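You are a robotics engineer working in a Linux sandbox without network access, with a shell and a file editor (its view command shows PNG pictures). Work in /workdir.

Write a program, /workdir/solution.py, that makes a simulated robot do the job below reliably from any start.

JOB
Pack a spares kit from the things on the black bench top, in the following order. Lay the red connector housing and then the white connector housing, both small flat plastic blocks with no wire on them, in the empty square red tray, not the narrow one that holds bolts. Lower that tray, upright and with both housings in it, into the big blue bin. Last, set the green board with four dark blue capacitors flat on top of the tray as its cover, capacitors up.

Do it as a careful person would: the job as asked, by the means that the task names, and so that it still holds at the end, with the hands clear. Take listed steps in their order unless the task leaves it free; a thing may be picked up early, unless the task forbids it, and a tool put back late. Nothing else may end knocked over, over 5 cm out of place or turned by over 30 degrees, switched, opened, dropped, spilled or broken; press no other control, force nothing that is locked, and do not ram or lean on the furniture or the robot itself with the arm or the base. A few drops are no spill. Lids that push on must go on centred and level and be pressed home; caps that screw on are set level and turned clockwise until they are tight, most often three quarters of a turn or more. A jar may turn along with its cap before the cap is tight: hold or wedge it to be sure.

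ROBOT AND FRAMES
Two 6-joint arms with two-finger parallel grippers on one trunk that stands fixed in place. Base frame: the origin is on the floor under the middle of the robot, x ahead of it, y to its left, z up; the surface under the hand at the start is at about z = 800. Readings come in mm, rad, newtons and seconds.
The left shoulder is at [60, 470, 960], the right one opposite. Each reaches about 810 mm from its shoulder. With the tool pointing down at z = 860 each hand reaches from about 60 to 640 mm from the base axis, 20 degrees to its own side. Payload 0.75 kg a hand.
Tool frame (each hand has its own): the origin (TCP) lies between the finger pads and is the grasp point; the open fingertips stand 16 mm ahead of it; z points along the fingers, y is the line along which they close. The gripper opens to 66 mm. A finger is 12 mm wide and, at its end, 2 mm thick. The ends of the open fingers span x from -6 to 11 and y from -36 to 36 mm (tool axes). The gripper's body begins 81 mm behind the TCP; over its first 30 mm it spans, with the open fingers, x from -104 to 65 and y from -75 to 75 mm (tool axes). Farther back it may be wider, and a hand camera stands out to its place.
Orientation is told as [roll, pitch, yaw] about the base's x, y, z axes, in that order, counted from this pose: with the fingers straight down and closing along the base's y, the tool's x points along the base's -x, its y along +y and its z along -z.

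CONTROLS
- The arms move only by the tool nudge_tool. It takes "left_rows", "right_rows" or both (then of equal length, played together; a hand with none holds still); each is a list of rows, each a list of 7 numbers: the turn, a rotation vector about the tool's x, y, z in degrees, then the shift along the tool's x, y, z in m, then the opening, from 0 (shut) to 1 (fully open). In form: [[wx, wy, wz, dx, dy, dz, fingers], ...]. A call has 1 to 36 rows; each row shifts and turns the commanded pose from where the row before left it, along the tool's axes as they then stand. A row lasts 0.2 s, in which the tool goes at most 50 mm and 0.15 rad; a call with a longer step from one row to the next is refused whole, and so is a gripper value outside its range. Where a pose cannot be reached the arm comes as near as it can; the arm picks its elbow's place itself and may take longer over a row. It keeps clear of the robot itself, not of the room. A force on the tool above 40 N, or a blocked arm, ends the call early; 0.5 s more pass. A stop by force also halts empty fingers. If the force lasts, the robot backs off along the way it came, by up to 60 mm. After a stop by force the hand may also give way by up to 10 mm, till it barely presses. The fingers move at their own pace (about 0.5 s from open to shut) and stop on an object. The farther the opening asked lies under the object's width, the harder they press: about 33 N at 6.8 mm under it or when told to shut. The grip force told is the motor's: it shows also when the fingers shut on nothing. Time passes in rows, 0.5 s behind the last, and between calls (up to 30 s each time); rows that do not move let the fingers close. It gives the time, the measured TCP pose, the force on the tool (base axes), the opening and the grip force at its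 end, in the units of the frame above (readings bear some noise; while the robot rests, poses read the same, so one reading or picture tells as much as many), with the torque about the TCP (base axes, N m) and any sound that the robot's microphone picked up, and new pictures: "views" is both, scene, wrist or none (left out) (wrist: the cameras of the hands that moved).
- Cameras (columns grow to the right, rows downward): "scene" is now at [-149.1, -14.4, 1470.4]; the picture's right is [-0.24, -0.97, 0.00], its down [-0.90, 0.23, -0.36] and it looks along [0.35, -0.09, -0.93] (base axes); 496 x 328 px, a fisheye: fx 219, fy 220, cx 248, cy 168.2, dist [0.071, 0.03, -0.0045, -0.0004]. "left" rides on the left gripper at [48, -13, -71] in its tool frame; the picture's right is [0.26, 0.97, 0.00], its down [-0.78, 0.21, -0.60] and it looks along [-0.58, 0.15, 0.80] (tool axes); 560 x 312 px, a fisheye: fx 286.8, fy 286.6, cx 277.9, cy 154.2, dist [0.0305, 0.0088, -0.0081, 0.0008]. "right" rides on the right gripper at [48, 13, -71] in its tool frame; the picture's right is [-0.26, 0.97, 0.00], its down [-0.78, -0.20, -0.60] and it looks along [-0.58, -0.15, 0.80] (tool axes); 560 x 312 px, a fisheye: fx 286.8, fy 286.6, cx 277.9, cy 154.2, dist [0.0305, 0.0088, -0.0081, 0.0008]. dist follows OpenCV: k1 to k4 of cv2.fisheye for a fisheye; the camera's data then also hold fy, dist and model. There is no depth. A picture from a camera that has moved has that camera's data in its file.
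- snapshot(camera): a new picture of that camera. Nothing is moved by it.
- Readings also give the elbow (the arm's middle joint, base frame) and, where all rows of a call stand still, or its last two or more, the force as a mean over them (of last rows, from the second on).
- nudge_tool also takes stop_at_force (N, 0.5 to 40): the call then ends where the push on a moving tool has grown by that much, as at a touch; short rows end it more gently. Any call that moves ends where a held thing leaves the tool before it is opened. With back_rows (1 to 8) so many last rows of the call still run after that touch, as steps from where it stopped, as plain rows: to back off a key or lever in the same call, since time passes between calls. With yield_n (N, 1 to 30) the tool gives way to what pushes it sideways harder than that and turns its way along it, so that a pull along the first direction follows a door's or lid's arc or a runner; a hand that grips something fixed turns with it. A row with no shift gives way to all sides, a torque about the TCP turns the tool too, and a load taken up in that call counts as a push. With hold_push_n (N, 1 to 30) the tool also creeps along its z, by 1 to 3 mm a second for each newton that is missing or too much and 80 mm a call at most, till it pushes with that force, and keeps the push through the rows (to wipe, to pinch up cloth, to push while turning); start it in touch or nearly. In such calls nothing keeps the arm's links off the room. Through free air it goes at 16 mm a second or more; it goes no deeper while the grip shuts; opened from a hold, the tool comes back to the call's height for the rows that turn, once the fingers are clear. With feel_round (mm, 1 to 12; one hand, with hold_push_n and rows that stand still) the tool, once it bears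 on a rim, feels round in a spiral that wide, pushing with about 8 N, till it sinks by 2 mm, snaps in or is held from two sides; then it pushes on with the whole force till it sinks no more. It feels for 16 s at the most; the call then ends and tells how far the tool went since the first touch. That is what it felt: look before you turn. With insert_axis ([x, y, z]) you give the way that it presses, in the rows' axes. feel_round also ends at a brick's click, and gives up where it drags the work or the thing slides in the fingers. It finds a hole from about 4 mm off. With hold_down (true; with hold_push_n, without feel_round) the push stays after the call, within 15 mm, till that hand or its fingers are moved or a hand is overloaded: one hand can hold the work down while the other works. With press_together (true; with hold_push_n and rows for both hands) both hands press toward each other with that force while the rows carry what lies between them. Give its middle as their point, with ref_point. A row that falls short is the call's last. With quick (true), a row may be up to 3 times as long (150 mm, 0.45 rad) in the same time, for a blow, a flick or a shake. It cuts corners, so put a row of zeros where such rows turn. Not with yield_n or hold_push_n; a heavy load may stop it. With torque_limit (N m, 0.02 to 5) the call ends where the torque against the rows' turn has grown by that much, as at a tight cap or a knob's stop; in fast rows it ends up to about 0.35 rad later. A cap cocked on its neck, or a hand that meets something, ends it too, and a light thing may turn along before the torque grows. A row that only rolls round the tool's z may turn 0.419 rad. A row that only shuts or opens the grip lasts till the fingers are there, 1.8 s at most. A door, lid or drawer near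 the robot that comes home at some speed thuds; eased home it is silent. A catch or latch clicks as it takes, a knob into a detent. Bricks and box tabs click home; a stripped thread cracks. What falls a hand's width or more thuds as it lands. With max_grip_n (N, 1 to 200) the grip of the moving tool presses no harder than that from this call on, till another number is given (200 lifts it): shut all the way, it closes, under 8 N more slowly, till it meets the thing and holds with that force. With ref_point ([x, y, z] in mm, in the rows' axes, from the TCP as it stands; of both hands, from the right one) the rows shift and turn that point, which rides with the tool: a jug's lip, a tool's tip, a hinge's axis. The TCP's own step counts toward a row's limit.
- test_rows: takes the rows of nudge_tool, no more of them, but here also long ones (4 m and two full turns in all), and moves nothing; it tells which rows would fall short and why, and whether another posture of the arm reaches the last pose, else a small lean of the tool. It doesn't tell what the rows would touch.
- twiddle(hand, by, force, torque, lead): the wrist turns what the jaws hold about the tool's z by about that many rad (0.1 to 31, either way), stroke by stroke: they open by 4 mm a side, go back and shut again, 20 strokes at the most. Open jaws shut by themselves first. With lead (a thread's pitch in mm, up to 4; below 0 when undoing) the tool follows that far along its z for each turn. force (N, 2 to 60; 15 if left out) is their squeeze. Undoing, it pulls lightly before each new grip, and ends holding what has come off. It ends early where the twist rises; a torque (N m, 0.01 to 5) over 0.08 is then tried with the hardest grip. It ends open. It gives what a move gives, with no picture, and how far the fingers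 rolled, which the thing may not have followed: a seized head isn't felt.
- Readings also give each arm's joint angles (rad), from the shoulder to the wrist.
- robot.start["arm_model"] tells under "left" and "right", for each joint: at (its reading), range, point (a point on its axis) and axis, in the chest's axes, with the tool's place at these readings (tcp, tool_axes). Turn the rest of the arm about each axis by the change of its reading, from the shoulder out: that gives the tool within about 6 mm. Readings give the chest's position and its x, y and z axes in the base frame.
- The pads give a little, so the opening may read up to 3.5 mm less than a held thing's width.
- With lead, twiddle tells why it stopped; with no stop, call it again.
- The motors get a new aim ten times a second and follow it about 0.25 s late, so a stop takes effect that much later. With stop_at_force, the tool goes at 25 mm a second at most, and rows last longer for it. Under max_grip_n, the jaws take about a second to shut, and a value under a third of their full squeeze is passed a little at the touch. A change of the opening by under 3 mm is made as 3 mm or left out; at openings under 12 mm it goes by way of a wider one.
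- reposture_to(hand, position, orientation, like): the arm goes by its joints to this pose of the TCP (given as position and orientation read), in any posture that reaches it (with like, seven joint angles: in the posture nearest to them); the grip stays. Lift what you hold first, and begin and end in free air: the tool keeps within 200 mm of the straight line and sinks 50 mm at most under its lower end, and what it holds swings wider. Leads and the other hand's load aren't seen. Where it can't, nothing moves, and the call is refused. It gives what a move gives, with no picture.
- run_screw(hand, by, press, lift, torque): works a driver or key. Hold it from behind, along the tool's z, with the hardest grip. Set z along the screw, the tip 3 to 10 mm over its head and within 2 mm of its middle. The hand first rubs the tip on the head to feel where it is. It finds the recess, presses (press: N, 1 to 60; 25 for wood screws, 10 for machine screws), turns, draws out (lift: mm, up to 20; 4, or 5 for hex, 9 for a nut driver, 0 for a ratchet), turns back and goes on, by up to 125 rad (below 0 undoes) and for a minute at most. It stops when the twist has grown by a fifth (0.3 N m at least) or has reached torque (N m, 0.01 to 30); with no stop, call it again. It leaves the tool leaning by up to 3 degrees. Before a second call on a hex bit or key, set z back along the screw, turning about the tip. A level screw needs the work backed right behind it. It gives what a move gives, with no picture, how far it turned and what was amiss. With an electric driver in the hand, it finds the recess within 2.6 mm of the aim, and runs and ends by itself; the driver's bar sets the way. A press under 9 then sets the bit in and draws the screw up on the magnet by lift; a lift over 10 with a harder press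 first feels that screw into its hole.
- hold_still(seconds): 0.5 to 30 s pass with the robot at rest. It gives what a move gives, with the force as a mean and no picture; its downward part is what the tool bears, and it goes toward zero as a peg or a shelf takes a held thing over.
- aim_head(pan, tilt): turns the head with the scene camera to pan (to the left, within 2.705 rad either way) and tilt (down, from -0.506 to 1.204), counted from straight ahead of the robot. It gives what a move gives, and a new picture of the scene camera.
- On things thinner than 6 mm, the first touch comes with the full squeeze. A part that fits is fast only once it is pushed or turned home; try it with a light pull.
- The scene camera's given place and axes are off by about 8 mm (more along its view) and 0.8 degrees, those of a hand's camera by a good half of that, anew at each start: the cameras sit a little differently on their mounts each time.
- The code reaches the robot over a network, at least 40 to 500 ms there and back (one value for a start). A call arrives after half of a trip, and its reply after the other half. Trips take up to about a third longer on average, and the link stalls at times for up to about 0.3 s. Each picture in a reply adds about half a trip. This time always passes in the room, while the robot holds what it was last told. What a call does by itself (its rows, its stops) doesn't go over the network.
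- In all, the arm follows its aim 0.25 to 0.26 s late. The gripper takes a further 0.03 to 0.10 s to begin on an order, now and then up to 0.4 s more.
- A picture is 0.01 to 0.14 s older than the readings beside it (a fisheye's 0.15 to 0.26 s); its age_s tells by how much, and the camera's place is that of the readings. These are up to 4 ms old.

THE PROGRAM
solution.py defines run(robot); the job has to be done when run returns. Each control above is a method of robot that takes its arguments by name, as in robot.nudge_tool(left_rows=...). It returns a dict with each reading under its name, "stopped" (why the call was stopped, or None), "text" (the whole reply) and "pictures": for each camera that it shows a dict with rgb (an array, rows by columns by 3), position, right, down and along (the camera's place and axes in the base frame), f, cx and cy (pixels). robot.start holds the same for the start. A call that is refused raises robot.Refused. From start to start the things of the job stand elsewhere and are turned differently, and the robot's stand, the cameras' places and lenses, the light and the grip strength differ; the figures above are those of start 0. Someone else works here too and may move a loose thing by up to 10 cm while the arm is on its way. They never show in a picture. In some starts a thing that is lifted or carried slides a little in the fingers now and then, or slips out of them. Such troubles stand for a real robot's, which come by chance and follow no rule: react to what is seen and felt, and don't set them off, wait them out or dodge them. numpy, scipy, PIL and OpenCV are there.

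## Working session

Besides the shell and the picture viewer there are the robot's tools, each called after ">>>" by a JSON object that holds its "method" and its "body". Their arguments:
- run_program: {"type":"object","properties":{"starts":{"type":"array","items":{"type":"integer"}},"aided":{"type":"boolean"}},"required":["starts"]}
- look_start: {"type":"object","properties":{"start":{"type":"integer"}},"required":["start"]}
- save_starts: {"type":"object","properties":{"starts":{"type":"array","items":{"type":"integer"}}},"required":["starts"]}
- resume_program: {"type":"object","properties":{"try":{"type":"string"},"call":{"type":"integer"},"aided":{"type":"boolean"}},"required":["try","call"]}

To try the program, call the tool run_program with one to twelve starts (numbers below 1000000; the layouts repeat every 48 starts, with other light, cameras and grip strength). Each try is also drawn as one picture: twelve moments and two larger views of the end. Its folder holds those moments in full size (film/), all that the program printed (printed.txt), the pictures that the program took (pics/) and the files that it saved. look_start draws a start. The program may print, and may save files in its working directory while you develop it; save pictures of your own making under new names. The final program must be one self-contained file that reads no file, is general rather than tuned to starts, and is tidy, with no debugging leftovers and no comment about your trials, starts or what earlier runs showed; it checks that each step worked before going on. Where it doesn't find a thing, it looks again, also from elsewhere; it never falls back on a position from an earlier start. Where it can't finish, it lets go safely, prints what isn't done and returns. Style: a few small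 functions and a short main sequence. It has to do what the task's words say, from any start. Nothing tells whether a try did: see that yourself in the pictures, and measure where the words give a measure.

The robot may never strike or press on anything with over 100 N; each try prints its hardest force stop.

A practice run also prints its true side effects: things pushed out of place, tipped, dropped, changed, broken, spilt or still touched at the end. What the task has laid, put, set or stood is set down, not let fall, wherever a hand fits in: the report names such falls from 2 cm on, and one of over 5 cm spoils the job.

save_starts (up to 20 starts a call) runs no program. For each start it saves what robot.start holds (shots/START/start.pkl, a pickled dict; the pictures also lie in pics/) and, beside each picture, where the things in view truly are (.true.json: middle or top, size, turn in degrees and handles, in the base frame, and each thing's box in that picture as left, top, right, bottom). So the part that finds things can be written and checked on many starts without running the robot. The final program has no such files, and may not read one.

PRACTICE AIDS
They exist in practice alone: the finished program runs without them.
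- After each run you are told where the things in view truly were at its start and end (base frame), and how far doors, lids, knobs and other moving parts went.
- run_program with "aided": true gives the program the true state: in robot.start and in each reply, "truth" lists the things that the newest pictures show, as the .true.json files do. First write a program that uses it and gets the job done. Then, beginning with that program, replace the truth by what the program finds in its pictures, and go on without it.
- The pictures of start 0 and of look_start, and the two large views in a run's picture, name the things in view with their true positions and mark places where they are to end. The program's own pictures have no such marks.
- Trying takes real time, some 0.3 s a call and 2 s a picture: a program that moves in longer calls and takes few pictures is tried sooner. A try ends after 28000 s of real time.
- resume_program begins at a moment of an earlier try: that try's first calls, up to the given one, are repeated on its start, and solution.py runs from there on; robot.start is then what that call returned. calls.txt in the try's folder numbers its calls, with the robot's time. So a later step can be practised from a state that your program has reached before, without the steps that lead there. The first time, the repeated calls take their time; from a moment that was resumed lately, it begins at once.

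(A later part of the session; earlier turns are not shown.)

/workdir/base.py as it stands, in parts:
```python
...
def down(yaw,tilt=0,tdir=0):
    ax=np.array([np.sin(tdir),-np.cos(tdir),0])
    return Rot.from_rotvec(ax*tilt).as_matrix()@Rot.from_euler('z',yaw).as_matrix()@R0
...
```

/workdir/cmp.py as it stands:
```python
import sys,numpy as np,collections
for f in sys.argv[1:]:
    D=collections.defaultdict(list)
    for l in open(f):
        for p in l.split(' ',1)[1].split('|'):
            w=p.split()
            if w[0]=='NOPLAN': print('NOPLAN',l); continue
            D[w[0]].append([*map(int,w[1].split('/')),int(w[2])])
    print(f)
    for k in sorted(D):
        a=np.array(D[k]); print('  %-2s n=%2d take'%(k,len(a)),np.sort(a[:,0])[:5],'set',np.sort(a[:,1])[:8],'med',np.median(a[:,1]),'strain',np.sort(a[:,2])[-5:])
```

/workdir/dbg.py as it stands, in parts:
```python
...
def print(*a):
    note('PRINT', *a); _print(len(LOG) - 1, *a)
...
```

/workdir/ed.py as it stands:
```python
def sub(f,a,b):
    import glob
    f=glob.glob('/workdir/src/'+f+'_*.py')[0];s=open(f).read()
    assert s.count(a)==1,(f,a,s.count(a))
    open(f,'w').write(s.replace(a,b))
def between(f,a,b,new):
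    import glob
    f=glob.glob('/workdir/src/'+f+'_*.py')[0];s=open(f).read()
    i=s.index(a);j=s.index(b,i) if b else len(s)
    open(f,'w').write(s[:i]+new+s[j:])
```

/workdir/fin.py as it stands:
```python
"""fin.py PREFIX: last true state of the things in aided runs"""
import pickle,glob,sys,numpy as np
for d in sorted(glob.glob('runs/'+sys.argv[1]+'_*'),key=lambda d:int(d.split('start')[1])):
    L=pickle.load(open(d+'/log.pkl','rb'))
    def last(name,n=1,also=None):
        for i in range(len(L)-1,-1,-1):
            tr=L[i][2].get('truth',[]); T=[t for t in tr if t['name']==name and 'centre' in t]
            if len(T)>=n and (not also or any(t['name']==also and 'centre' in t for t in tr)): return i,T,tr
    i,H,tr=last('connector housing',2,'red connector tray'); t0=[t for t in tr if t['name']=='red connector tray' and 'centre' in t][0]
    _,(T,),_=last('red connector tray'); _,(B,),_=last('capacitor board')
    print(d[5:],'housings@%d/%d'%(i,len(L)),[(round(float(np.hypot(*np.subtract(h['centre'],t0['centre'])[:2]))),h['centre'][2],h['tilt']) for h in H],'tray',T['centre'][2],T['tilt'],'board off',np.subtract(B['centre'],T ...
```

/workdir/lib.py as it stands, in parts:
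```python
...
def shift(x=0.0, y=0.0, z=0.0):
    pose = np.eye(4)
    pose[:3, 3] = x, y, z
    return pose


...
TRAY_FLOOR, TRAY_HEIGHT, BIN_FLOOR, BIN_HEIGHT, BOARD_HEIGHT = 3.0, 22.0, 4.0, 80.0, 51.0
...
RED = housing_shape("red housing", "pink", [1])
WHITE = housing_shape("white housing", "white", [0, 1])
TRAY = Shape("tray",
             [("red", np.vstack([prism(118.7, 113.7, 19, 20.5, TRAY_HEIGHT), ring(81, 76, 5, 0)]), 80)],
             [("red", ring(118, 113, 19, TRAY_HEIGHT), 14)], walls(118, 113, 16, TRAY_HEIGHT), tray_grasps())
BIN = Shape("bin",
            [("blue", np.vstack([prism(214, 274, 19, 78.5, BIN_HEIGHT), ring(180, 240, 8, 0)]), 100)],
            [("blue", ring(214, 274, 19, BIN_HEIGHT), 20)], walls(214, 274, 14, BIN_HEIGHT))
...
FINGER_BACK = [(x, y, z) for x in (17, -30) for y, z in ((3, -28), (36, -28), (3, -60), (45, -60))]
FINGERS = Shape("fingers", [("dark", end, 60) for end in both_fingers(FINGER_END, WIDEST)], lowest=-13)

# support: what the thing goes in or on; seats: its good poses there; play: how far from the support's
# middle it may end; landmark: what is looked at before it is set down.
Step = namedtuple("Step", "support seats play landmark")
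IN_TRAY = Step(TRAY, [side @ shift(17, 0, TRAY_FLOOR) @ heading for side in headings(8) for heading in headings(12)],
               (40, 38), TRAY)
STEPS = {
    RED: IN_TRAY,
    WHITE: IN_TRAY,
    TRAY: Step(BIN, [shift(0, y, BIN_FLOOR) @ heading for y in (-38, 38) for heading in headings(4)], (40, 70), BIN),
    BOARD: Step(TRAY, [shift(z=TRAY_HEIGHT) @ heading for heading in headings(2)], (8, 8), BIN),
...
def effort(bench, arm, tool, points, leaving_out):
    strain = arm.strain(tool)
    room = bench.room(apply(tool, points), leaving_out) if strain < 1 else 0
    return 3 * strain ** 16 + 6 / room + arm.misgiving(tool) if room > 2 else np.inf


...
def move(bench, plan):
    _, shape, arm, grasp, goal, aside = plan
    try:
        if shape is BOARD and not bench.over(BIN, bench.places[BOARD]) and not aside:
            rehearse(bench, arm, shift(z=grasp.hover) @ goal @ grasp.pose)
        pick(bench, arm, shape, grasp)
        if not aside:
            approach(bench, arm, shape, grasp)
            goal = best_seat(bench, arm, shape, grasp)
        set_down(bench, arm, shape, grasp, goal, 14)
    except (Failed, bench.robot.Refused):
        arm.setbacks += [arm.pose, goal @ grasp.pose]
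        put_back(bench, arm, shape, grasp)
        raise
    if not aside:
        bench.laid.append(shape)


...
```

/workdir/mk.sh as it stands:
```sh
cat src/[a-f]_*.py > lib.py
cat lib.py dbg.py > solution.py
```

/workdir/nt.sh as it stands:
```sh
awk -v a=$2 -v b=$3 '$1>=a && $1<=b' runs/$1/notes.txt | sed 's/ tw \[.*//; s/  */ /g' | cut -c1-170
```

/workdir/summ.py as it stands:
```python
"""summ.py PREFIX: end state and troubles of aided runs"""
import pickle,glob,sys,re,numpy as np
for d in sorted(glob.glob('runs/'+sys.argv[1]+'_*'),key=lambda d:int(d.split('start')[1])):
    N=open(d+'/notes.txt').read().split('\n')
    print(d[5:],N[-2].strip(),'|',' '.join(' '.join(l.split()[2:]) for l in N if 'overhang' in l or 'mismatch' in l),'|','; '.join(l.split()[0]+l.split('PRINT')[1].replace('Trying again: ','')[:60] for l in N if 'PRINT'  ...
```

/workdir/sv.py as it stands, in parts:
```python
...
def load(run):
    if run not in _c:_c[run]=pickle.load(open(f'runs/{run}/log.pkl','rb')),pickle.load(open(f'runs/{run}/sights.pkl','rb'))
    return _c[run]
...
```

```bash
cd /workdir && cat > e1.py <<'E'
from ed import *
sub('f','3 * strain ** 16 + 6 / room +','3 * strain ** 16 + (7 / room) ** 2 +')
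sub('b','''# support: what the thing goes in or on; seats: its good poses there; play: how far from the support's
# middle it may end; landmark: what is looked at before it is set down.
Step = namedtuple("Step", "support seats play landmark")
IN_TRAY = Step(TRAY, [side @ shift(17, 0, TRAY_FLOOR) @ heading for side in headings(8) for heading in headings(12)],
               (40, 38), TRAY)
STEPS = {
    RED: IN_TRAY,
    WHITE: IN_TRAY,
''','''

def tray_seats(*distances):
    return [side @ shift(distance, 0, TRAY_FLOOR) @ heading
            for distance in distances for side in headings(8) for heading in headings(12)]


# support: what the thing goes in or on; seats: its good poses there; play: how far from the support's
# middle it may end; landmark: what is looked at before it is set down.
Step = namedtuple("Step", "support seats play landmark")
STEPS = {
    RED: Step(TRAY, tray_seats(20), (40, 38), TRAY),
    WHITE: Step(TRAY, tray_seats(16, 22), (40, 38), TRAY),
''')
sub('b','''lowest=-13)



def''','''lowest=-13)


def''')
E
PYTHONPATH=. python3 e1.py && sh mk.sh && time (python3 t_plan3.py '(7/room)**2' $(seq 0 15) > p1.txt &  python3 t_plan3.py '(7/room)**2' $(seq 16 31) > p2.txt; wait); cat p2.txt >> p1.txt; python3 cmp.py p1.txt
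```

```text
p1.txt
  B  n=32 take [16 30 30 30 30] set [21 21 21 21 21 21 21 21] med 22.0 strain [95 95 96 96 96]
  Ba n=32 take [27 27 30 30 30] set [30 30 30 30 30 30 30 30] med 30.0 strain [96 96 97 98 98]
  R  n=32 take [ 9  9 10 12 12] set [6 6 7 8 8 8 8 8] med 10.0 strain [94 95 95 95 98]
  Ra n= 1 take [30] set [30] med 30.0 strain [90]
  T  n=32 take [3 4 6 7 7] set [6 6 6 6 6 6 6 6] med 6.5 strain [97 98 98 99 99]
  Ta n= 4 take [15 15 16 21] set [30 30 30 30] med 30.0 strain [81 89 90 94]
  W  n=32 take [ 4  5  6  8 10] set [4 4 5 5 5 5 5 5] med 6.0 strain [97 97 98 98 98]
real	1m36.315s
user	3m8.203s
sys	0m0.358s
```

```bash
cd /workdir && cat > e1.py <<'E'
from ed import *
between('b','''
def tray_seats(*distances):''','''    TRAY: Step(BIN''','''# support: what the thing goes in or on; seats: its good poses there; play: how far from the support's
# middle it may end; landmark: what is looked at before it is set down.
Step = namedtuple("Step", "support seats play landmark")
IN_TRAY = Step(TRAY, [side @ shift(17, 0, TRAY_FLOOR) @ heading for side in headings(8) for heading in headings(12)],
               (40, 38), TRAY)
STEPS = {
    RED: IN_TRAY,
    WHITE: IN_TRAY,
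''')
sub('f','grasp, goal, 14)','grasp, goal, 18)')
E
PYTHONPATH=. python3 e1.py && sh mk.sh && grep -n -B3 -A12 "^# support" lib.py | head -30; python3 summ.py 029 | cut -c1-140
```

```text
237-FINGER_BACK = [(x, y, z) for x in (17, -30) for y, z in ((3, -28), (36, -28), (3, -60), (45, -60))]
238-FINGERS = Shape("fingers", [("dark", end, 60) for end in both_fingers(FINGER_END, WIDEST)], lowest=-13)
239-
240:# support: what the thing goes in or on; seats: its good poses there; play: how far from the support's
241-# middle it may end; landmark: what is looked at before it is set down.
242-Step = namedtuple("Step", "support seats play landmark")
243-IN_TRAY = Step(TRAY, [side @ shift(17, 0, TRAY_FLOOR) @ heading for side in headings(8) for heading in headings(12)],
244-               (40, 38), TRAY)
245-STEPS = {
246-    RED: IN_TRAY,
247-    WHITE: IN_TRAY,
248-    TRAY: Step(BIN, [shift(0, y, BIN_FLOOR) @ heading for y in (-38, 38) for heading in headings(4)], (40, 70), BIN),
249-    BOARD: Step(TRAY, [shift(z=TRAY_HEIGHT) @ heading for heading in headings(2)], (8, 8), BIN),
250-}
251-
252-
029_start105 183 END t 283.9 cpu 20 | 0.11 0.03 0.03 0.03 [0. 0.] |  | NONE [] 
029_start106 226 END t 365.0 cpu 23 | 0.03 0.05 0.01 0.02 [0. 0.] | 176 the fingers missed the board. | NONE [] 
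029_start107 266 END t 433.1 cpu 45 | 0.01 0.02 0.02 0.04 [ 0. -1.1] | 184 the board is not where it was. | NONE [] 
029_start109 174 END t 245.7 cpu 19 | 0.01 0.03 0.03 0.02 [ 0. -0.1] |  | NONE [] 
029_start111 203 END t 354.9 cpu 27 | 0.03 0.01 0.11 0.02 [0. 0.] | 156 the right arm stopped short: stopped in row 7 (right hand): | NONE [
029_start112 187 END t 329.9 cpu 21 | 0.10 0.13 0.02 0.02 [ 0. -0.1] |  | NONE [] 
029_start113 319 END t 501.6 cpu 35 | 0.03 0.03 0.02 0.02 0.06 [0. 0.] | 104 the right arm stopped short: stopped in row 7 (right hand):; 15
029_start114 301 END t 490.5 cpu 32 | 0.07 0.06 0.01 0.03 [0. 0.1] | 102 the right arm stopped short: stopped in row 7 (right hand):; 152 th
```

>>> {"method": "run_program", "body": {"starts": [115,116,117,119,120,121,122,124], "aided": true}}

```text
start 115: the program ran to its end; ended at 410 s after 233 calls; force stops 0; side effects: none; picture: runs/030_start115/film.png
truly, at the start (base frame, mm): connector housing middle [249.0, 114.0, 804.0], turned -156.0 degrees; red connector tray top [406.0, 27.0, 803.0], turned 19.0 degrees; connector housing middle [272.0, -45.0, 804.0], turned 109.0 degrees; red connector tray middle [406.0, 27.0, 811.0], turned 19.0 degrees; blue rework bin middle [348.0, -243.0, 840.0], turned 138.0 degrees; capacitor board middle [351.0, 293.0, 825.0], turned 152.0 degrees; brass nut middle [540.0, 280.0, 807.0], turned -80.0 degrees; hex bolt middle [545.0, 295.0, 808.0], turned -109.0 degrees; hex bolt middle [560.0, 275.0, 808.0], turned -74.0 degrees; red bolt tray middle [569.0, 288.0, 811.0], turned -91.0 degrees; brass nut middle [569.0, 303.0, 807.0], turned 172.0 degrees; hex bolt middle [580.0, 296.0, 808.0], turned 155.0 degrees; sleeved lead connector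 middle [612.0, 139.0, 803.0], turned 162.0 degrees; hex bolt middle [595.0, 285.0, 808.0], turned 149.0 degrees; red lead middle [689.0, 146.0, 817.0]
truly, at the end (base frame, mm): connector housing middle [493.0, -245.0, 812.0], turned -30.0 degrees; red connector tray middle [475.0, -247.0, 815.0], turned 45.0 degrees; blue rework bin middle [443.0, -275.0, 840.0], turned 137.0 degrees; capacitor board middle [475.0, -248.0, 851.0], turned 46.0 degrees; first spare panel lamp wire connector middle [260.0, -638.0, 1009.0], turned -117.0 degrees; first spare panel lamp twisted wires middle [257.0, -672.0, 1002.0]; first spare panel arc force wire connector middle [277.0, -685.0, 1054.0], turned -136.0 degrees; first spare panel arc force twisted wires middle [265.0, -700.0, 1018.0]; first spare panel current twisted wires middle [231.0, -716.0, 1015.0]; bare chassis fan rotor middle [434.0, -676.0, 923.0], turned to -0.0 degrees (shut 0.0, open 360.0); front panel middle [230.0, -712.0, 905.0], turned -90.0 degrees; first spare panel meter twisted wires middle [290.0, -760.0, 1044.0]; bare chassis breaker toggle middle [435.0, -651.0, 838.0], turned to -25.0 degrees (shut -25.0, open 25.0); brass nut middle [540.0, 280.0, 807.0], turned -80.0 degrees; hex bolt middle [545.0, 295.0, 808.0], turned -109.0 degrees; brass nut middle [569.0, 303.0, 807.0], turned 172.0 degrees
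truly, parts that move: bare chassis fan rotor turns from 0 (shut) to 360 (open) degrees: -0 at the start, -0 to -0 on the way, -0 at the end; bare chassis breaker toggle turns from -25 (shut) to 25 (open) degrees: -25 at the start, -25 to -25 on the way, -25 at the end; driver bit slides from 0 (shut) to 3 (open) mm: 0 at the start, 0 to 0 on the way, 0 at the end; left pallet stop turns from 0 (shut) to 175 (open) degrees: -0 at the start, -0 to -0 on the way, -0 at the end; right pallet stop turns from 0 (shut) to 175 (open) degrees: -0 at the start, -0 to -0 on the way, -0 at the end; driver direction switch turns from 0 (shut) to 90 (open) degrees: 0 at the start, 0 to 0 on the way, 0 at the end; coupler sleeve slides from 0 (shut) to 4 (open) mm: -0 at the start, -0 to -0 on the way, -0 at the end; current knob turns from -135 (shut) to 135 (open) degrees: 0 at the start, 0 to 0 on the way, 0 at the end
123 Trying again: the bin is not where it was.

start 116: the program ran to its end; ended at 329 s after 196 calls; force stops 0; side effects: none; picture: runs/030_start116/film.png
truly, at the start (base frame, mm): connector housing middle [307.0, 85.0, 804.0], turned 60.0 degrees; red connector tray top [370.0, -64.0, 803.0], turned -178.0 degrees; connector housing middle [215.0, -47.0, 804.0], turned 60.0 degrees; red connector tray middle [370.0, -64.0, 811.0], turned -178.0 degrees; blue rework bin middle [400.0, -324.0, 840.0], turned -33.0 degrees; capacitor board middle [325.0, 255.0, 825.0], turned 20.0 degrees; brass nut middle [540.0, 280.0, 807.0], turned -80.0 degrees; hex bolt middle [560.0, 275.0, 808.0], turned -74.0 degrees; hex bolt middle [545.0, 295.0, 808.0], turned -109.0 degrees; red bolt tray middle [569.0, 288.0, 811.0], turned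 -91.0 degrees
truly, at the end (base frame, mm): red connector tray middle [380.0, -357.0, 815.0], turned 58.0 degrees; blue rework bin middle [400.0, -324.0, 840.0], turned -33.0 degrees; capacitor board middle [380.0, -357.0, 851.0], turned 59.0 degrees; first spare panel lamp wire connector middle [260.0, -638.0, 1009.0], turned -117.0 degrees; first spare panel lamp twisted wires middle [257.0, -672.0, 1002.0]; first spare panel arc force wire connector middle [277.0, -685.0, 1054.0], turned -136.0 degrees; first spare panel arc force twisted wires middle [265.0, -700.0, 1018.0]; first spare panel current twisted wires middle [231.0, -716.0, 1015.0]; bare chassis fan rotor middle [434.0, -676.0, 923.0], turned to -0.0 degrees (shut 0.0, open 360.0); front panel middle [230.0, -712.0, 905.0], turned -90.0 degrees; first spare panel meter twisted wires middle [290.0, -760.0, 1044.0]; brass nut middle [569.0, 303.0, 807.0], turned 172.0 degrees; red bolt tray middle [569.0, 288.0, 811.0], turned -91.0 degrees; bare chassis middle [428.0, -810.0, 910.0], turned -90.0 degrees
truly, parts that move: bare chassis fan rotor turns from 0 (shut) to 360 (open) degrees: -0 at the start, -0 to -0 on the way, -0 at the end; bare chassis breaker toggle turns from -25 (shut) to 25 (open) degrees: -25 at the start, -25 to -25 on the way, -25 at the end; driver bit slides from 0 (shut) to 3 (open) mm: 0 at the start, 0 to 0 on the way, 0 at the end; right pallet stop turns from 0 (shut) to 175 (open) degrees: -0 at the start, -0 to -0 on the way, -0 at the end; driver direction switch turns from 0 (shut) to 90 (open) degrees: 0 at the start, 0 to 0 on the way, 0 at the end; coupler sleeve slides from 0 (shut) to 4 (open) mm: -0 at the start, -0 to -0 on the way, -0 at the end; left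 pallet stop turns from 0 (shut) to 175 (open) degrees: -0 at the start, -0 to -0 on the way, -0 at the end
123 Trying again: the board is not where it was.

start 117: the program ran to its end; ended at 461 s after 276 calls; force stops 0; side effects: none; picture: runs/030_start117/film.png
truly, at the start (base frame, mm): connector housing middle [291.0, 164.0, 804.0], turned 163.0 degrees; red connector tray top [469.0, 72.0, 803.0], turned -170.0 degrees; connector housing middle [391.0, -90.0, 804.0], turned 95.0 degrees; red connector tray middle [469.0, 72.0, 811.0], turned -170.0 degrees; blue rework bin middle [390.0, -355.0, 840.0], turned 153.0 degrees; capacitor board middle [407.0, 332.0, 825.0], turned 23.0 degrees
truly, at the end (base frame, mm): connector housing middle [390.0, -395.0, 812.0], turned 93.0 degrees; red connector tray middle [373.0, -387.0, 815.0], turned 63.0 degrees; blue rework bin middle [390.0, -355.0, 840.0], turned 153.0 degrees; capacitor board middle [373.0, -385.0, 851.0], turned 63.0 degrees; first spare panel lamp twisted wires middle [307.0, -672.0, 1002.0]; first spare panel arc force twisted wires middle [315.0, -700.0, 1018.0]; first spare panel current twisted wires middle [281.0, -716.0, 1015.0]; first spare panel current wire connector middle [277.0, -753.0, 1022.0], turned -109.0 degrees; front panel middle [280.0, -712.0, 905.0], turned -90.0 degrees; first spare panel meter twisted wires middle [340.0, -760.0, 1044.0]; bare chassis fan rotor middle [484.0, -676.0, 923.0], turned to -0.0 degrees (shut 0.0, open 360.0); bare chassis breaker toggle middle [485.0, -651.0, 838.0], turned to -25.0 degrees (shut -25.0, open 25.0); brass nut middle [590.0, 280.0, 807.0], turned -80.0 degrees; hex bolt middle [595.0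, 295.0, 808.0], turned -109.0 degrees; bare chassis middle [478.0, -810.0, 910.0], turned -90.0 degrees; brass nut middle [619.0, 303.0, 807.0], turned 172.0 degrees
truly, parts that move: bare chassis fan rotor turns from 0 (shut) to 360 (open) degrees: -0 at the start, -0 to -0 on the way, -0 at the end; bare chassis breaker toggle turns from -25 (shut) to 25 (open) degrees: -25 at the start, -25 to -25 on the way, -25 at the end; driver bit slides from 0 (shut) to 3 (open) mm: 0 at the start, 0 to 0 on the way, 0 at the end; right pallet stop turns from 0 (shut) to 175 (open) degrees: -0 at the start, -0 to -0 on the way, -0 at the end; driver direction switch turns from 0 (shut) to 90 (open) degrees: 0 at the start, 0 to 0 on the way, 0 at the end; left pallet stop turns from 0 (shut) to 175 (open) degrees: -0 at the start, -0 to -0 on the way, -0 at the end
133 Trying again: the left arm stopped short: stopped in row 1 (left hand): the held thing left the tool; the commanded pose is now the measured one.
160 Trying again: the left arm stopped short: stopped in row 3 (left hand): the held thing left the tool; the commanded pose is now the measured one.
230 Trying again: the right arm stopped short: stopped in row 6 (right hand): the held thing left the tool; the commanded pose is now the measured one.

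start 119: the program ran to its end; ended at 340 s after 226 calls; force stops 0; side effects: none; picture: runs/030_start119/film.png
truly, at the start (base frame, mm): connector housing middle [389.0, 54.0, 804.0], turned -108.0 degrees; red connector tray top [477.0, -6.0, 803.0], turned -173.0 degrees; connector housing middle [258.0, 65.0, 804.0], turned 101.0 degrees; red connector tray middle [477.0, -6.0, 811.0], turned -173.0 degrees; blue rework bin middle [428.0, -278.0, 840.0], turned 152.0 degrees; capacitor board middle [332.0, 290.0, 825.0], turned -26.0 degrees
truly, at the end (base frame, mm): connector housing middle [465.0, -232.0, 812.0], turned 18.0 degrees; red connector tray top [448.0, -241.0, 807.0], turned -117.0 degrees; connector housing middle [431.0, -236.0, 812.0], turned 92.0 degrees; red connector tray middle [448.0, -241.0, 815.0], turned -117.0 degrees; blue rework bin middle [430.0, -281.0, 840.0], turned 152.0 degrees; capacitor board middle [445.0, -237.0, 851.0], turned 64.0 degrees; first spare panel lamp twisted wires middle [307.0, -672.0, 1002.0]; first spare panel arc force twisted wires middle [315.0, -700.0, 1018.0]; first spare panel current twisted wires middle [281.0, -716.0, 1015.0]; first spare panel current wire connector middle [277.0, -753.0, 1022.0], turned -109.0 degrees; front panel middle [280.0, -712.0, 905.0], turned -90.0 degrees; first spare panel meter twisted wires middle [340.0, -760.0, 1044.0]; bare chassis fan rotor middle [484.0, -676.0, 923.0], turned to -0.0 degrees (shut 0.0, open 360.0); bare chassis breaker toggle middle [485.0, -651.0, 838.0], turned to -25.0 degrees (shut -25.0, open 25.0); brass nut middle [590.0, 280.0, 807.0], turned -80.0 degrees; hex bolt middle [595.0, 295.0, 808.0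], turned -109.0 degrees
truly, parts that move: bare chassis fan rotor turns from 0 (shut) to 360 (open) degrees: -0 at the start, -0 to -0 on the way, -0 at the end; bare chassis breaker toggle turns from -25 (shut) to 25 (open) degrees: -25 at the start, -25 to -25 on the way, -25 at the end; driver bit slides from 0 (shut) to 3 (open) mm: 0 at the start, 0 to 0 on the way, 0 at the end; right pallet stop turns from 0 (shut) to 175 (open) degrees: -0 at the start, -0 to -0 on the way, -0 at the end; driver direction switch turns from 0 (shut) to 90 (open) degrees: 0 at the start, 0 to 0 on the way, 0 at the end; coupler sleeve slides from 0 (shut) to 4 (open) mm: -0 at the start, -0 to -0 on the way, -0 at the end; current knob turns from -135 (shut) to 135 (open) degrees: 0 at the start, 0 to 0 on the way, 0 at the end
177 Trying again: the right arm stopped short: stopped in row 7 (right hand): the held thing left the tool; the commanded pose is now the measured one.

start 120: the program ran to its end; ended at 295 s after 187 calls; force stops 0; side effects: none; picture: runs/030_start120/film.png
truly, at the start (base frame, mm): connector housing middle [258.0, -18.0, 804.0], turned 178.0 degrees; red connector tray top [449.0, 60.0, 803.0], turned 110.0 degrees; connector housing middle [321.0, 61.0, 804.0], turned 25.0 degrees; red connector tray middle [449.0, 60.0, 811.0], turned 110.0 degrees; blue rework bin middle [456.0, -239.0, 840.0], turned 99.0 degrees; capacitor board middle [444.0, 280.0, 825.0], turned -95.0 degrees; brass nut middle [540.0, 280.0, 807.0], turned -80.0 degrees; hex bolt middle [545.0, 295.0, 808.0], turned -109.0 degrees; hex bolt middle [560.0, 275.0, 808.0], turned -74.0 degrees; red bolt tray middle [569.0, 288.0, 811.0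], turned -91.0 degrees; brass nut middle [569.0, 303.0, 807.0], turned 172.0 degrees; hex bolt middle [580.0, 296.0, 808.0], turned 155.0 degrees
truly, at the end (base frame, mm): red connector tray middle [490.0, -225.0, 815.0], turned 10.0 degrees; blue rework bin middle [456.0, -239.0, 840.0], turned 99.0 degrees; capacitor board middle [493.0, -222.0, 851.0], turned 11.0 degrees; first spare panel lamp wire connector middle [260.0, -638.0, 1009.0], turned -117.0 degrees; first spare panel lamp twisted wires middle [257.0, -672.0, 1002.0]; first spare panel arc force wire connector middle [277.0, -685.0, 1054.0], turned -136.0 degrees; first spare panel arc force twisted wires middle [265.0, -700.0, 1018.0]; first spare panel current twisted wires middle [231.0, -716.0, 1015.0]; bare chassis fan rotor middle [434.0, -676.0, 923.0], turned to -0.0 degrees (shut 0.0, open 360.0); front panel middle [230.0, -712.0, 905.0], turned -90.0 degrees; first spare panel meter twisted wires middle [290.0, -760.0, 1044.0]; brass nut middle [540.0, 280.0, 807.0], turned -80.0 degrees; hex bolt middle [545.0, 295.0, 808.0], turned -109.0 degrees; brass nut middle [569.0, 303.0, 807.0], turned 172.0 degrees; hex bolt middle [560.0, 275.0, 808.0], turned -74.0 degrees; red bolt tray middle [569.0, 288.0, 811.0], turned -91.0 degrees
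truly, parts that move: bare chassis fan rotor turns from 0 (shut) to 360 (open) degrees: -0 at the start, -0 to -0 on the way, -0 at the end; right pallet stop turns from 0 (shut) to 175 (open) degrees: -0 at the start, -0 to -0 on the way, -0 at the end; current knob turns from -135 (shut) to 135 (open) degrees: 0 at the start, 0 to 0 on the way, 0 at the end; driver bit slides from 0 (shut) to 3 (open) mm: 0 at the start, 0 to 0 on the way, 0 at the end; left pallet stop turns from 0 (shut) to 175 (open) degrees: -0 at the start, -0 to -0 on the way, -0 at the end; driver direction switch turns from 0 (shut) to 90 (open) degrees: 0 at the start, 0 to 0 on the way, 0 at the end; coupler sleeve slides from 0 (shut) to 4 (open) mm: -0 at the start, -0 to -0 on the way, -0 at the end; bare chassis breaker toggle turns from -25 (shut) to 25 (open) degrees: -25 at the start, -25 to -25 on the way, -25 at the end

start 121: the program ran to its end; ended at 359 s after 202 calls; force stops 0; side effects: none; picture: runs/030_start121/film.png
truly, at the start (base frame, mm): connector housing middle [434.0, 128.0, 804.0], turned 0.0 degrees; red connector tray top [467.0, -55.0, 803.0], turned -88.0 degrees; connector housing middle [290.0, -67.0, 804.0], turned -84.0 degrees; red connector tray middle [467.0, -55.0, 811.0], turned -88.0 degrees; blue rework bin middle [370.0, -341.0, 840.0], turned 96.0 degrees; capacitor board middle [316.0, 197.0, 825.0], turned 50.0 degrees; brass nut middle [590.0, 230.0, 807.0], turned -80.0 degrees
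truly, at the end (base frame, mm): red connector tray middle [331.0, -338.0, 815.0], turned 5.0 degrees; blue rework bin middle [370.0, -341.0, 840.0], turned 96.0 degrees; capacitor board middle [333.0, -338.0, 851.0], turned 7.0 degrees; first spare panel arc force wire connector middle [327.0, -735.0, 1054.0], turned -136.0 degrees; first spare panel arc force twisted wires middle [315.0, -750.0, 1018.0]; first spare panel current twisted wires middle [281.0, -766.0, 1015.0]; front panel middle [280.0, -762.0, 905.0], turned -90.0 degrees; bare chassis fan rotor middle [484.0, -726.0, 923.0], turned to -0.0 degrees (shut 0.0, open 360.0); first spare panel meter twisted wires middle [340.0, -810.0, 1044.0]; hand brush middle [310.0, 820.0, 839.0], turned -86.0 degrees; bare chassis breaker toggle middle [485.0, -701.0, 838.0], turned to -25.0 degrees (shut -25.0, open 25.0); brass nut middle [590.0, 230.0, 807.0], turned -80.0 degrees
truly, parts that move: bare chassis fan rotor turns from 0 (shut) to 360 (open) degrees: -0 at the start, -0 to -0 on the way, -0 at the end; driver bit slides from 0 (shut) to 3 (open) mm: 0 at the start, 0 to 0 on the way, 0 at the end; bare chassis breaker toggle turns from -25 (shut) to 25 (open) degrees: -25 at the start, -25 to -25 on the way, -25 at the end; left pallet stop turns from 0 (shut) to 175 (open) degrees: -0 at the start, -0 to -0 on the way, -0 at the end; fan rotor turns from 0 (shut) to 360 (open) degrees: -0 at the start, -0 to -0 on the way, -0 at the end; breaker toggle turns from -25 (shut) to 25 (open) degrees: -25 at the start, -25 to -25 on the way, -25 at the end; coupler sleeve slides from 0 (shut) to 4 (open) mm: -0 at the start, -0 to -0 on the way, -0 at the end
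121 Trying again: the board is not where it was.

start 122: the program ran to its end; ended at 471 s after 248 calls; force stops 0; side effects: none; picture: runs/030_start122/film.png
truly, at the start (base frame, mm): connector housing middle [240.0, 64.0, 804.0], turned -127.0 degrees; red connector tray top [444.0, 94.0, 803.0], turned 162.0 degrees; connector housing middle [345.0, 14.0, 804.0], turned -116.0 degrees; red connector tray middle [444.0, 94.0, 811.0], turned 162.0 degrees; blue rework bin middle [446.0, -231.0, 840.0], turned -35.0 degrees; capacitor board middle [350.0, 264.0, 825.0], turned 91.0 degrees; brass nut middle [540.0, 280.0, 807.0], turned -80.0 degrees; hex bolt middle [545.0, 295.0, 808.0], turned -109.0 degrees; hex bolt middle [560.0, 275.0, 808.0], turned -74.0 degrees
truly, at the end (base frame, mm): connector housing middle [489.0, -205.0, 812.0], turned -126.0 degrees; red connector tray middle [472.0, -198.0, 815.0], turned 143.0 degrees; blue rework bin middle [446.0, -231.0, 840.0], turned -35.0 degrees; capacitor board middle [470.0, -197.0, 851.0], turned 145.0 degrees; first spare panel lamp wire connector middle [260.0, -638.0, 1009.0], turned -117.0 degrees; first spare panel lamp twisted wires middle [257.0, -672.0, 1002.0]; first spare panel arc force wire connector middle [277.0, -685.0, 1054.0], turned -136.0 degrees; first spare panel arc force twisted wires middle [265.0, -700.0, 1018.0]; first spare panel current twisted wires middle [231.0, -716.0, 1015.0]; bare chassis fan rotor middle [434.0, -676.0, 923.0], turned to -0.0 degrees (shut 0.0, open 360.0); front panel middle [230.0, -712.0, 905.0], turned -90.0 degrees; first spare panel meter twisted wires middle [290.0, -760.0, 1044.0]; bare chassis breaker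 toggle middle [435.0, -651.0, 838.0], turned to -25.0 degrees (shut -25.0, open 25.0); brass nut middle [540.0, 280.0, 807.0], turned -80.0 degrees; hex bolt middle [545.0, 295.0, 808.0], turned -109.0 degrees; brass nut middle [569.0, 303.0, 807.0], turned 172.0 degrees
truly, parts that move: bare chassis fan rotor turns from 0 (shut) to 360 (open) degrees: -0 at the start, -0 to -0 on the way, -0 at the end; bare chassis breaker toggle turns from -25 (shut) to 25 (open) degrees: -25 at the start, -25 to -25 on the way, -25 at the end; right pallet stop turns from 0 (shut) to 175 (open) degrees: -0 at the start, -0 to -0 on the way, -0 at the end; driver bit slides from 0 (shut) to 3 (open) mm: 0 at the start, 0 to 0 on the way, 0 at the end; current knob turns from -135 (shut) to 135 (open) degrees: 0 at the start, 0 to 0 on the way, 0 at the end; fan rotor turns from 0 (shut) to 360 (open) degrees: -0 at the start, -0 to -0 on the way, -0 at the end; driver direction switch turns from 0 (shut) to 90 (open) degrees: 0 at the start, 0 to 0 on the way, 0 at the end; coupler sleeve slides from 0 (shut) to 4 (open) mm: -0 at the start, -0 to -0 on the way, -0 at the end
96 Trying again: the right arm stopped short: stopped in row 7 (right hand): the held thing left the tool; the commanded pose is now the measured one.

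start 124: the program ran to its end; ended at 266 s after 186 calls; force stops 0; side effects: none; picture: runs/030_start124/film.png
truly, at the start (base frame, mm): connector housing middle [261.0, -42.0, 804.0], turned -172.0 degrees; red connector tray top [355.0, -78.0, 803.0], turned 79.0 degrees; connector housing middle [211.0, -110.0, 804.0], turned 118.0 degrees; red connector tray middle [355.0, -78.0, 811.0], turned 79.0 degrees; blue rework bin middle [353.0, -375.0, 840.0], turned -117.0 degrees; capacitor board middle [436.0, 83.0, 825.0], turned 59.0 degrees; spare black air screwdriver middle [634.0, 376.0, 821.0], turned 0.0 degrees; hex bolt middle [545.0, 245.0, 808.0], turned -109.0 degrees; brass nut middle [569.0, 253.0, 807.0], turned 172.0 degrees; brass nut middle [540.0, 230.0, 807.0], turned -80.0 degrees; pliers middle [538.0, 730.0, 808.0], turned 82.0 degrees; red bolt tray middle [569.0, 238.0, 811.0], turned -91.0 degrees; hex bolt middle [560.0, 225.0, 808.0], turned -74.0 degrees; hand brush middle [260.0, 820.0, 839.0], turned -86.0 degrees; first spare panel lamp wire connector middle [260.0, -688.0, 1009.0], turned -117.0 degrees
truly, at the end (base frame, mm): connector housing middle [320.0, -372.0, 812.0], turned -117.0 degrees; red connector tray top [326.0, -357.0, 807.0], turned 63.0 degrees; red connector tray middle [326.0, -357.0, 815.0], turned 63.0 degrees; blue rework bin middle [353.0, -375.0, 840.0], turned -117.0 degrees; capacitor board middle [325.0, -355.0, 851.0], turned 64.0 degrees; first spare panel lamp wire connector middle [260.0, -688.0, 1009.0], turned -117.0 degrees; first spare panel arc force twisted wires middle [265.0, -750.0, 1018.0]; first spare panel current twisted wires middle [231.0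, -766.0, 1015.0]; bare chassis fan rotor middle [434.0, -726.0, 923.0], turned to -0.0 degrees (shut 0.0, open 360.0); bare chassis breaker toggle middle [435.0, -701.0, 838.0], turned to -25.0 degrees (shut -25.0, open 25.0); hex bolt middle [545.0, 245.0, 808.0], turned -109.0 degrees; brass nut middle [540.0, 230.0, 807.0], turned -80.0 degrees; front panel middle [230.0, -762.0, 905.0], turned -90.0 degrees; brass nut middle [569.0, 253.0, 807.0], turned 172.0 degrees; first spare panel meter twisted wires middle [290.0, -810.0, 1044.0]; hex bolt middle [560.0, 225.0, 808.0], turned -74.0 degrees
truly, parts that move: bare chassis fan rotor turns from 0 (shut) to 360 (open) degrees: -0 at the start, -0 to -0 on the way, -0 at the end; bare chassis breaker toggle turns from -25 (shut) to 25 (open) degrees: -25 at the start, -25 to -25 on the way, -25 at the end; driver bit slides from 0 (shut) to 3 (open) mm: 0 at the start, 0 to 0 on the way, 0 at the end; right pallet stop turns from 0 (shut) to 175 (open) degrees: -0 at the start, -0 to -0 on the way, -0 at the end; coupler sleeve slides from 0 (shut) to 4 (open) mm: -0 at the start, -0 to -0 on the way, -0 at the end
```

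```bash
cd /workdir && python3 fin.py 030; sh nt.sh 030_start119 166 226 | grep -v "housing\|white\|red h\|carry\|mismatch" | cut -c1-130 | tail -22
```

```text
030_start115 housings@210/234 [(18, 812.0, 0), (15, 812.0, 0)] tray 815.0 0 board off [ 0. -1. 36.] 0 1
030_start116 housings@196/197 [(17, 812.0, 0), (14, 812.0, 0)] tray 815.0 0 board off [ 0.  0. 36.] 0 1
030_start117 housings@252/277 [(22, 812.0, 0), (20, 812.0, 0)] tray 815.0 0 board off [ 0.  2. 36.] 0 0
030_start119 housings@226/227 [(19, 812.0, 0), (18, 812.0, 0)] tray 815.0 0 board off [-3.  4. 36.] 0 1
030_start120 housings@165/188 [(19, 812.0, 0), (18, 812.0, 0)] tray 815.0 0 board off [ 3.  3. 36.] 0 1
030_start121 housings@180/203 [(17, 812.0, 0), (17, 812.0, 0)] tray 815.0 0 board off [ 2.  0. 36.] 0 2
030_start122 housings@222/249 [(19, 812.0, 180), (20, 812.0, 0)] tray 815.0 0 board off [-2.  1. 36.] 0 2
030_start124 housings@186/187 [(16, 812.0, 0), (20, 812.0, 0)] tray 815.0 0 board off [-1.  2. 36.] 0 1
169 sight r board r0 first 0.91/0.74 best 0.91/0.74 at [329.3 -10.3 799.3] yaw 1.7 tilt 0.3 moved 4.1 err [ 2.3 -1.3] -0.3
173 lower r from [-1.7 2.1 40.6] to [ 0.3 -0.4 0.4] lead [ 0.3 -0.2 2.2] calls 4 stretch 540
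174 grip 0 gap 60.1 force 21.2
177 grip 66.0 gap 65.5 force 0.2
177 PRINT Trying again: the right arm stopped short: stopped in row 7 (right hand): the held thing left the tool; the commanded po
181 sight r bin r130 first 1.00/0.48 best 1.00/0.48 at [ 427. -274.3 800. ] yaw 152.7 tilt 0.0 moved 1.6 err [-1. 3.7] 0.7
183 sight r board r130 first 0.09/0.91 best 0.92/0.50 at [342.1 -91.1 800. ] yaw 24.7 tilt 0.0 moved 80.4 err [-0.9 2.9] -0.3
185 sight r board r130 first 0.95/0.89 best 0.95/0.89 at [342.8 -90.5 800. ] yaw 24.7 tilt 0.0 moved 0.9 err [-0.2 3.5] -0.3
187 sight r tray r130 first 1.00/0.99 best 1.00/0.99 at [ 443.4 -235.4 804. ] yaw -116.3 tilt 0.0 moved 1.4 err [-1.6 2.6] 0.7
191 sight r board r130 first 0.97/0.90 best 0.97/0.90 at [342.6 -90.6 800. ] yaw 24.7 tilt 0.0 moved 0.2 err [-0.4 3.4] -0.3
194 sight r tray r0 first 1.00/0.55 best 1.00/0.55 at [ 445.5 -239. 804.3] yaw -116.9 tilt 0.2 moved 4.2 err [ 0.5 -1. ] 0.1
194 PICK right board grasp [9] lean 0 open 66.0 t 297.3
198 sight r board r0 first 0.92/0.53 best 0.92/0.53 at [343.1 -96.2 798.8] yaw 24.3 tilt 0.8 moved 5.6 err [ 0.1 -2.2] -0.7
202 sight r board r0 first 0.97/0.52 best 0.97/0.52 at [343.2 -96.5 798.9] yaw 24.3 tilt 0.6 moved 0.3 err [ 0.2 -2.5] -0.7
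206 lower r from [-1.6 0.1 39.9] to [ 1.1 -0.2 0.4] lead [0.5 0.8 1.6] calls 4 stretch 465
207 grip 0 gap 58.2 force 20.9
218 lower r from [-2.5 0.2 25.1] to [1.7 0.7 1.5] lead [ 0.2 -1.6 3.8] calls 6 stretch 439
219 grip 66.0 gap 66.0 force 0.0
222 sight r bin r130 first 1.00/0.57 best 1.00/0.57 at [ 428.3 -276.4 800. ] yaw 152.0 tilt 0.0 moved 1.6 err [-1.7 4.6] -0.0
224 sight r board r130 first 0.97/0.99 best 0.97/0.99 at [ 445.8 -233.9 826. ] yaw 64.8 tilt 0.0 moved 4.0 err [0.8 3.1] 0.8
225 overhang [ 0. -5.1]
226 END t 339.5 cpu 24
```

```bash
cd /workdir && cat > an21.py <<'E'
import pickle,glob,sys,numpy as np
n=0
for d in sorted(glob.glob('runs/0[123]*')):
    try: L=pickle.load(open(d+'/log.pkl','rb'))
    except Exception: continue
    n+=1; last={}
    for i,(nm,k,r) in enumerate(L):
        held=any(r.get(s+'_finger_gap',66)<64 and r.get(s+'_finger_gap',66)>45 for s in ('left','right'))
        for t in r.get('truth',[]):
            if t['name'] in('capacitor board','blue rework bin') and 'centre' in t:
                c=np.array(t['centre']); p=last.get(t['name'])
                if held and t['name'][0]=='c': last[t['name']]=None; continue
                if p is not None and np.linalg.norm((c-p[0])[:2])>25 and abs(c[2]-p[0][2])<3 and i-p[2]<60 and c[2]<845:
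                    print(d[5:].replace('start',''),t['name'][:3],'%d,%d>%d,%d'%(*p[0][:2],*c[:2]),'dyaw %d'%((t['yaw']-p[1]+180)%360-180),end=' | ')
                last[t['name']]=(c,t['yaw'],i)
print(n)
E
python3 an21.py
```

```text
010_11 cap 275,53>352,72 dyaw -1 | 010_13 cap 404,88>341,132 dyaw 0 | 010_3 cap 266,-1>285,-86 dyaw 2 | 010_7 cap 432,81>443,138 dyaw -5 | 010_7 cap 443,138>450,166 dyaw -3 | 010_8 cap 249,162>264,105 dyaw 4 | 010_8 cap 264,105>273,79 dyaw 2 | 010_9 cap 417,242>454,191 dyaw -1 | 010_9 cap 454,191>473,165 dyaw 0 | 014_11 cap 336,52>313,112 dyaw -1 | 014_15 cap 315,40>334,74 dyaw 0 | 014_15 cap 334,74>355,111 dyaw 0 | 014_17 cap 382,125>359,94 dyaw 0 | 014_17 cap 359,94>338,66 dyaw 0 | 014_18 cap 267,132>297,80 dyaw -1 | 014_18 cap 297,80>309,58 dyaw 1 | 014_8 cap 304,-14>307,-86 dyaw 3 | 014_9 cap 361,37>440,64 dyaw 4 | 016_10 cap 362,358>347,299 dyaw 1 | 016_11 cap 314,148>291,186 dyaw 0 | 016_11 cap 291,186>271,219 dyaw 0 | 016_16 cap 311,-13>307,48 dyaw 2 | 016_21 cap 351,20>311,-27 dyaw -1 | 017_28 cap 288,22>300,-23 dyaw 1 | 017_28 cap 300,-23>308,-57 dyaw 0 | 017_30 cap 319,17>399,34 dyaw 1 | 022_29 cap 302,22>282,45 dyaw -2 | 022_29 cap 282,45>263,68 dyaw -2 | 023_22 cap 319,26>353,48 dyaw 1 | 023_22 cap 353,48>392,72 dyaw -1 | 027_4 cap 437,153>332,-23 dyaw 15 | 027_6 cap 460,340>461,282 dyaw 3 | 029_106 cap 290,18>348,75 dyaw 1 | 029_107 cap 340,279>383,244 dyaw 2 | 030_115 blu 348,-243>444,-274 dyaw -1 | 030_116 cap 325,255>370,296 dyaw -2 | 030_121 cap 316,197>355,155 dyaw 1 | 030_121 cap 355,155>378,134 dyaw 4 | 87
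```

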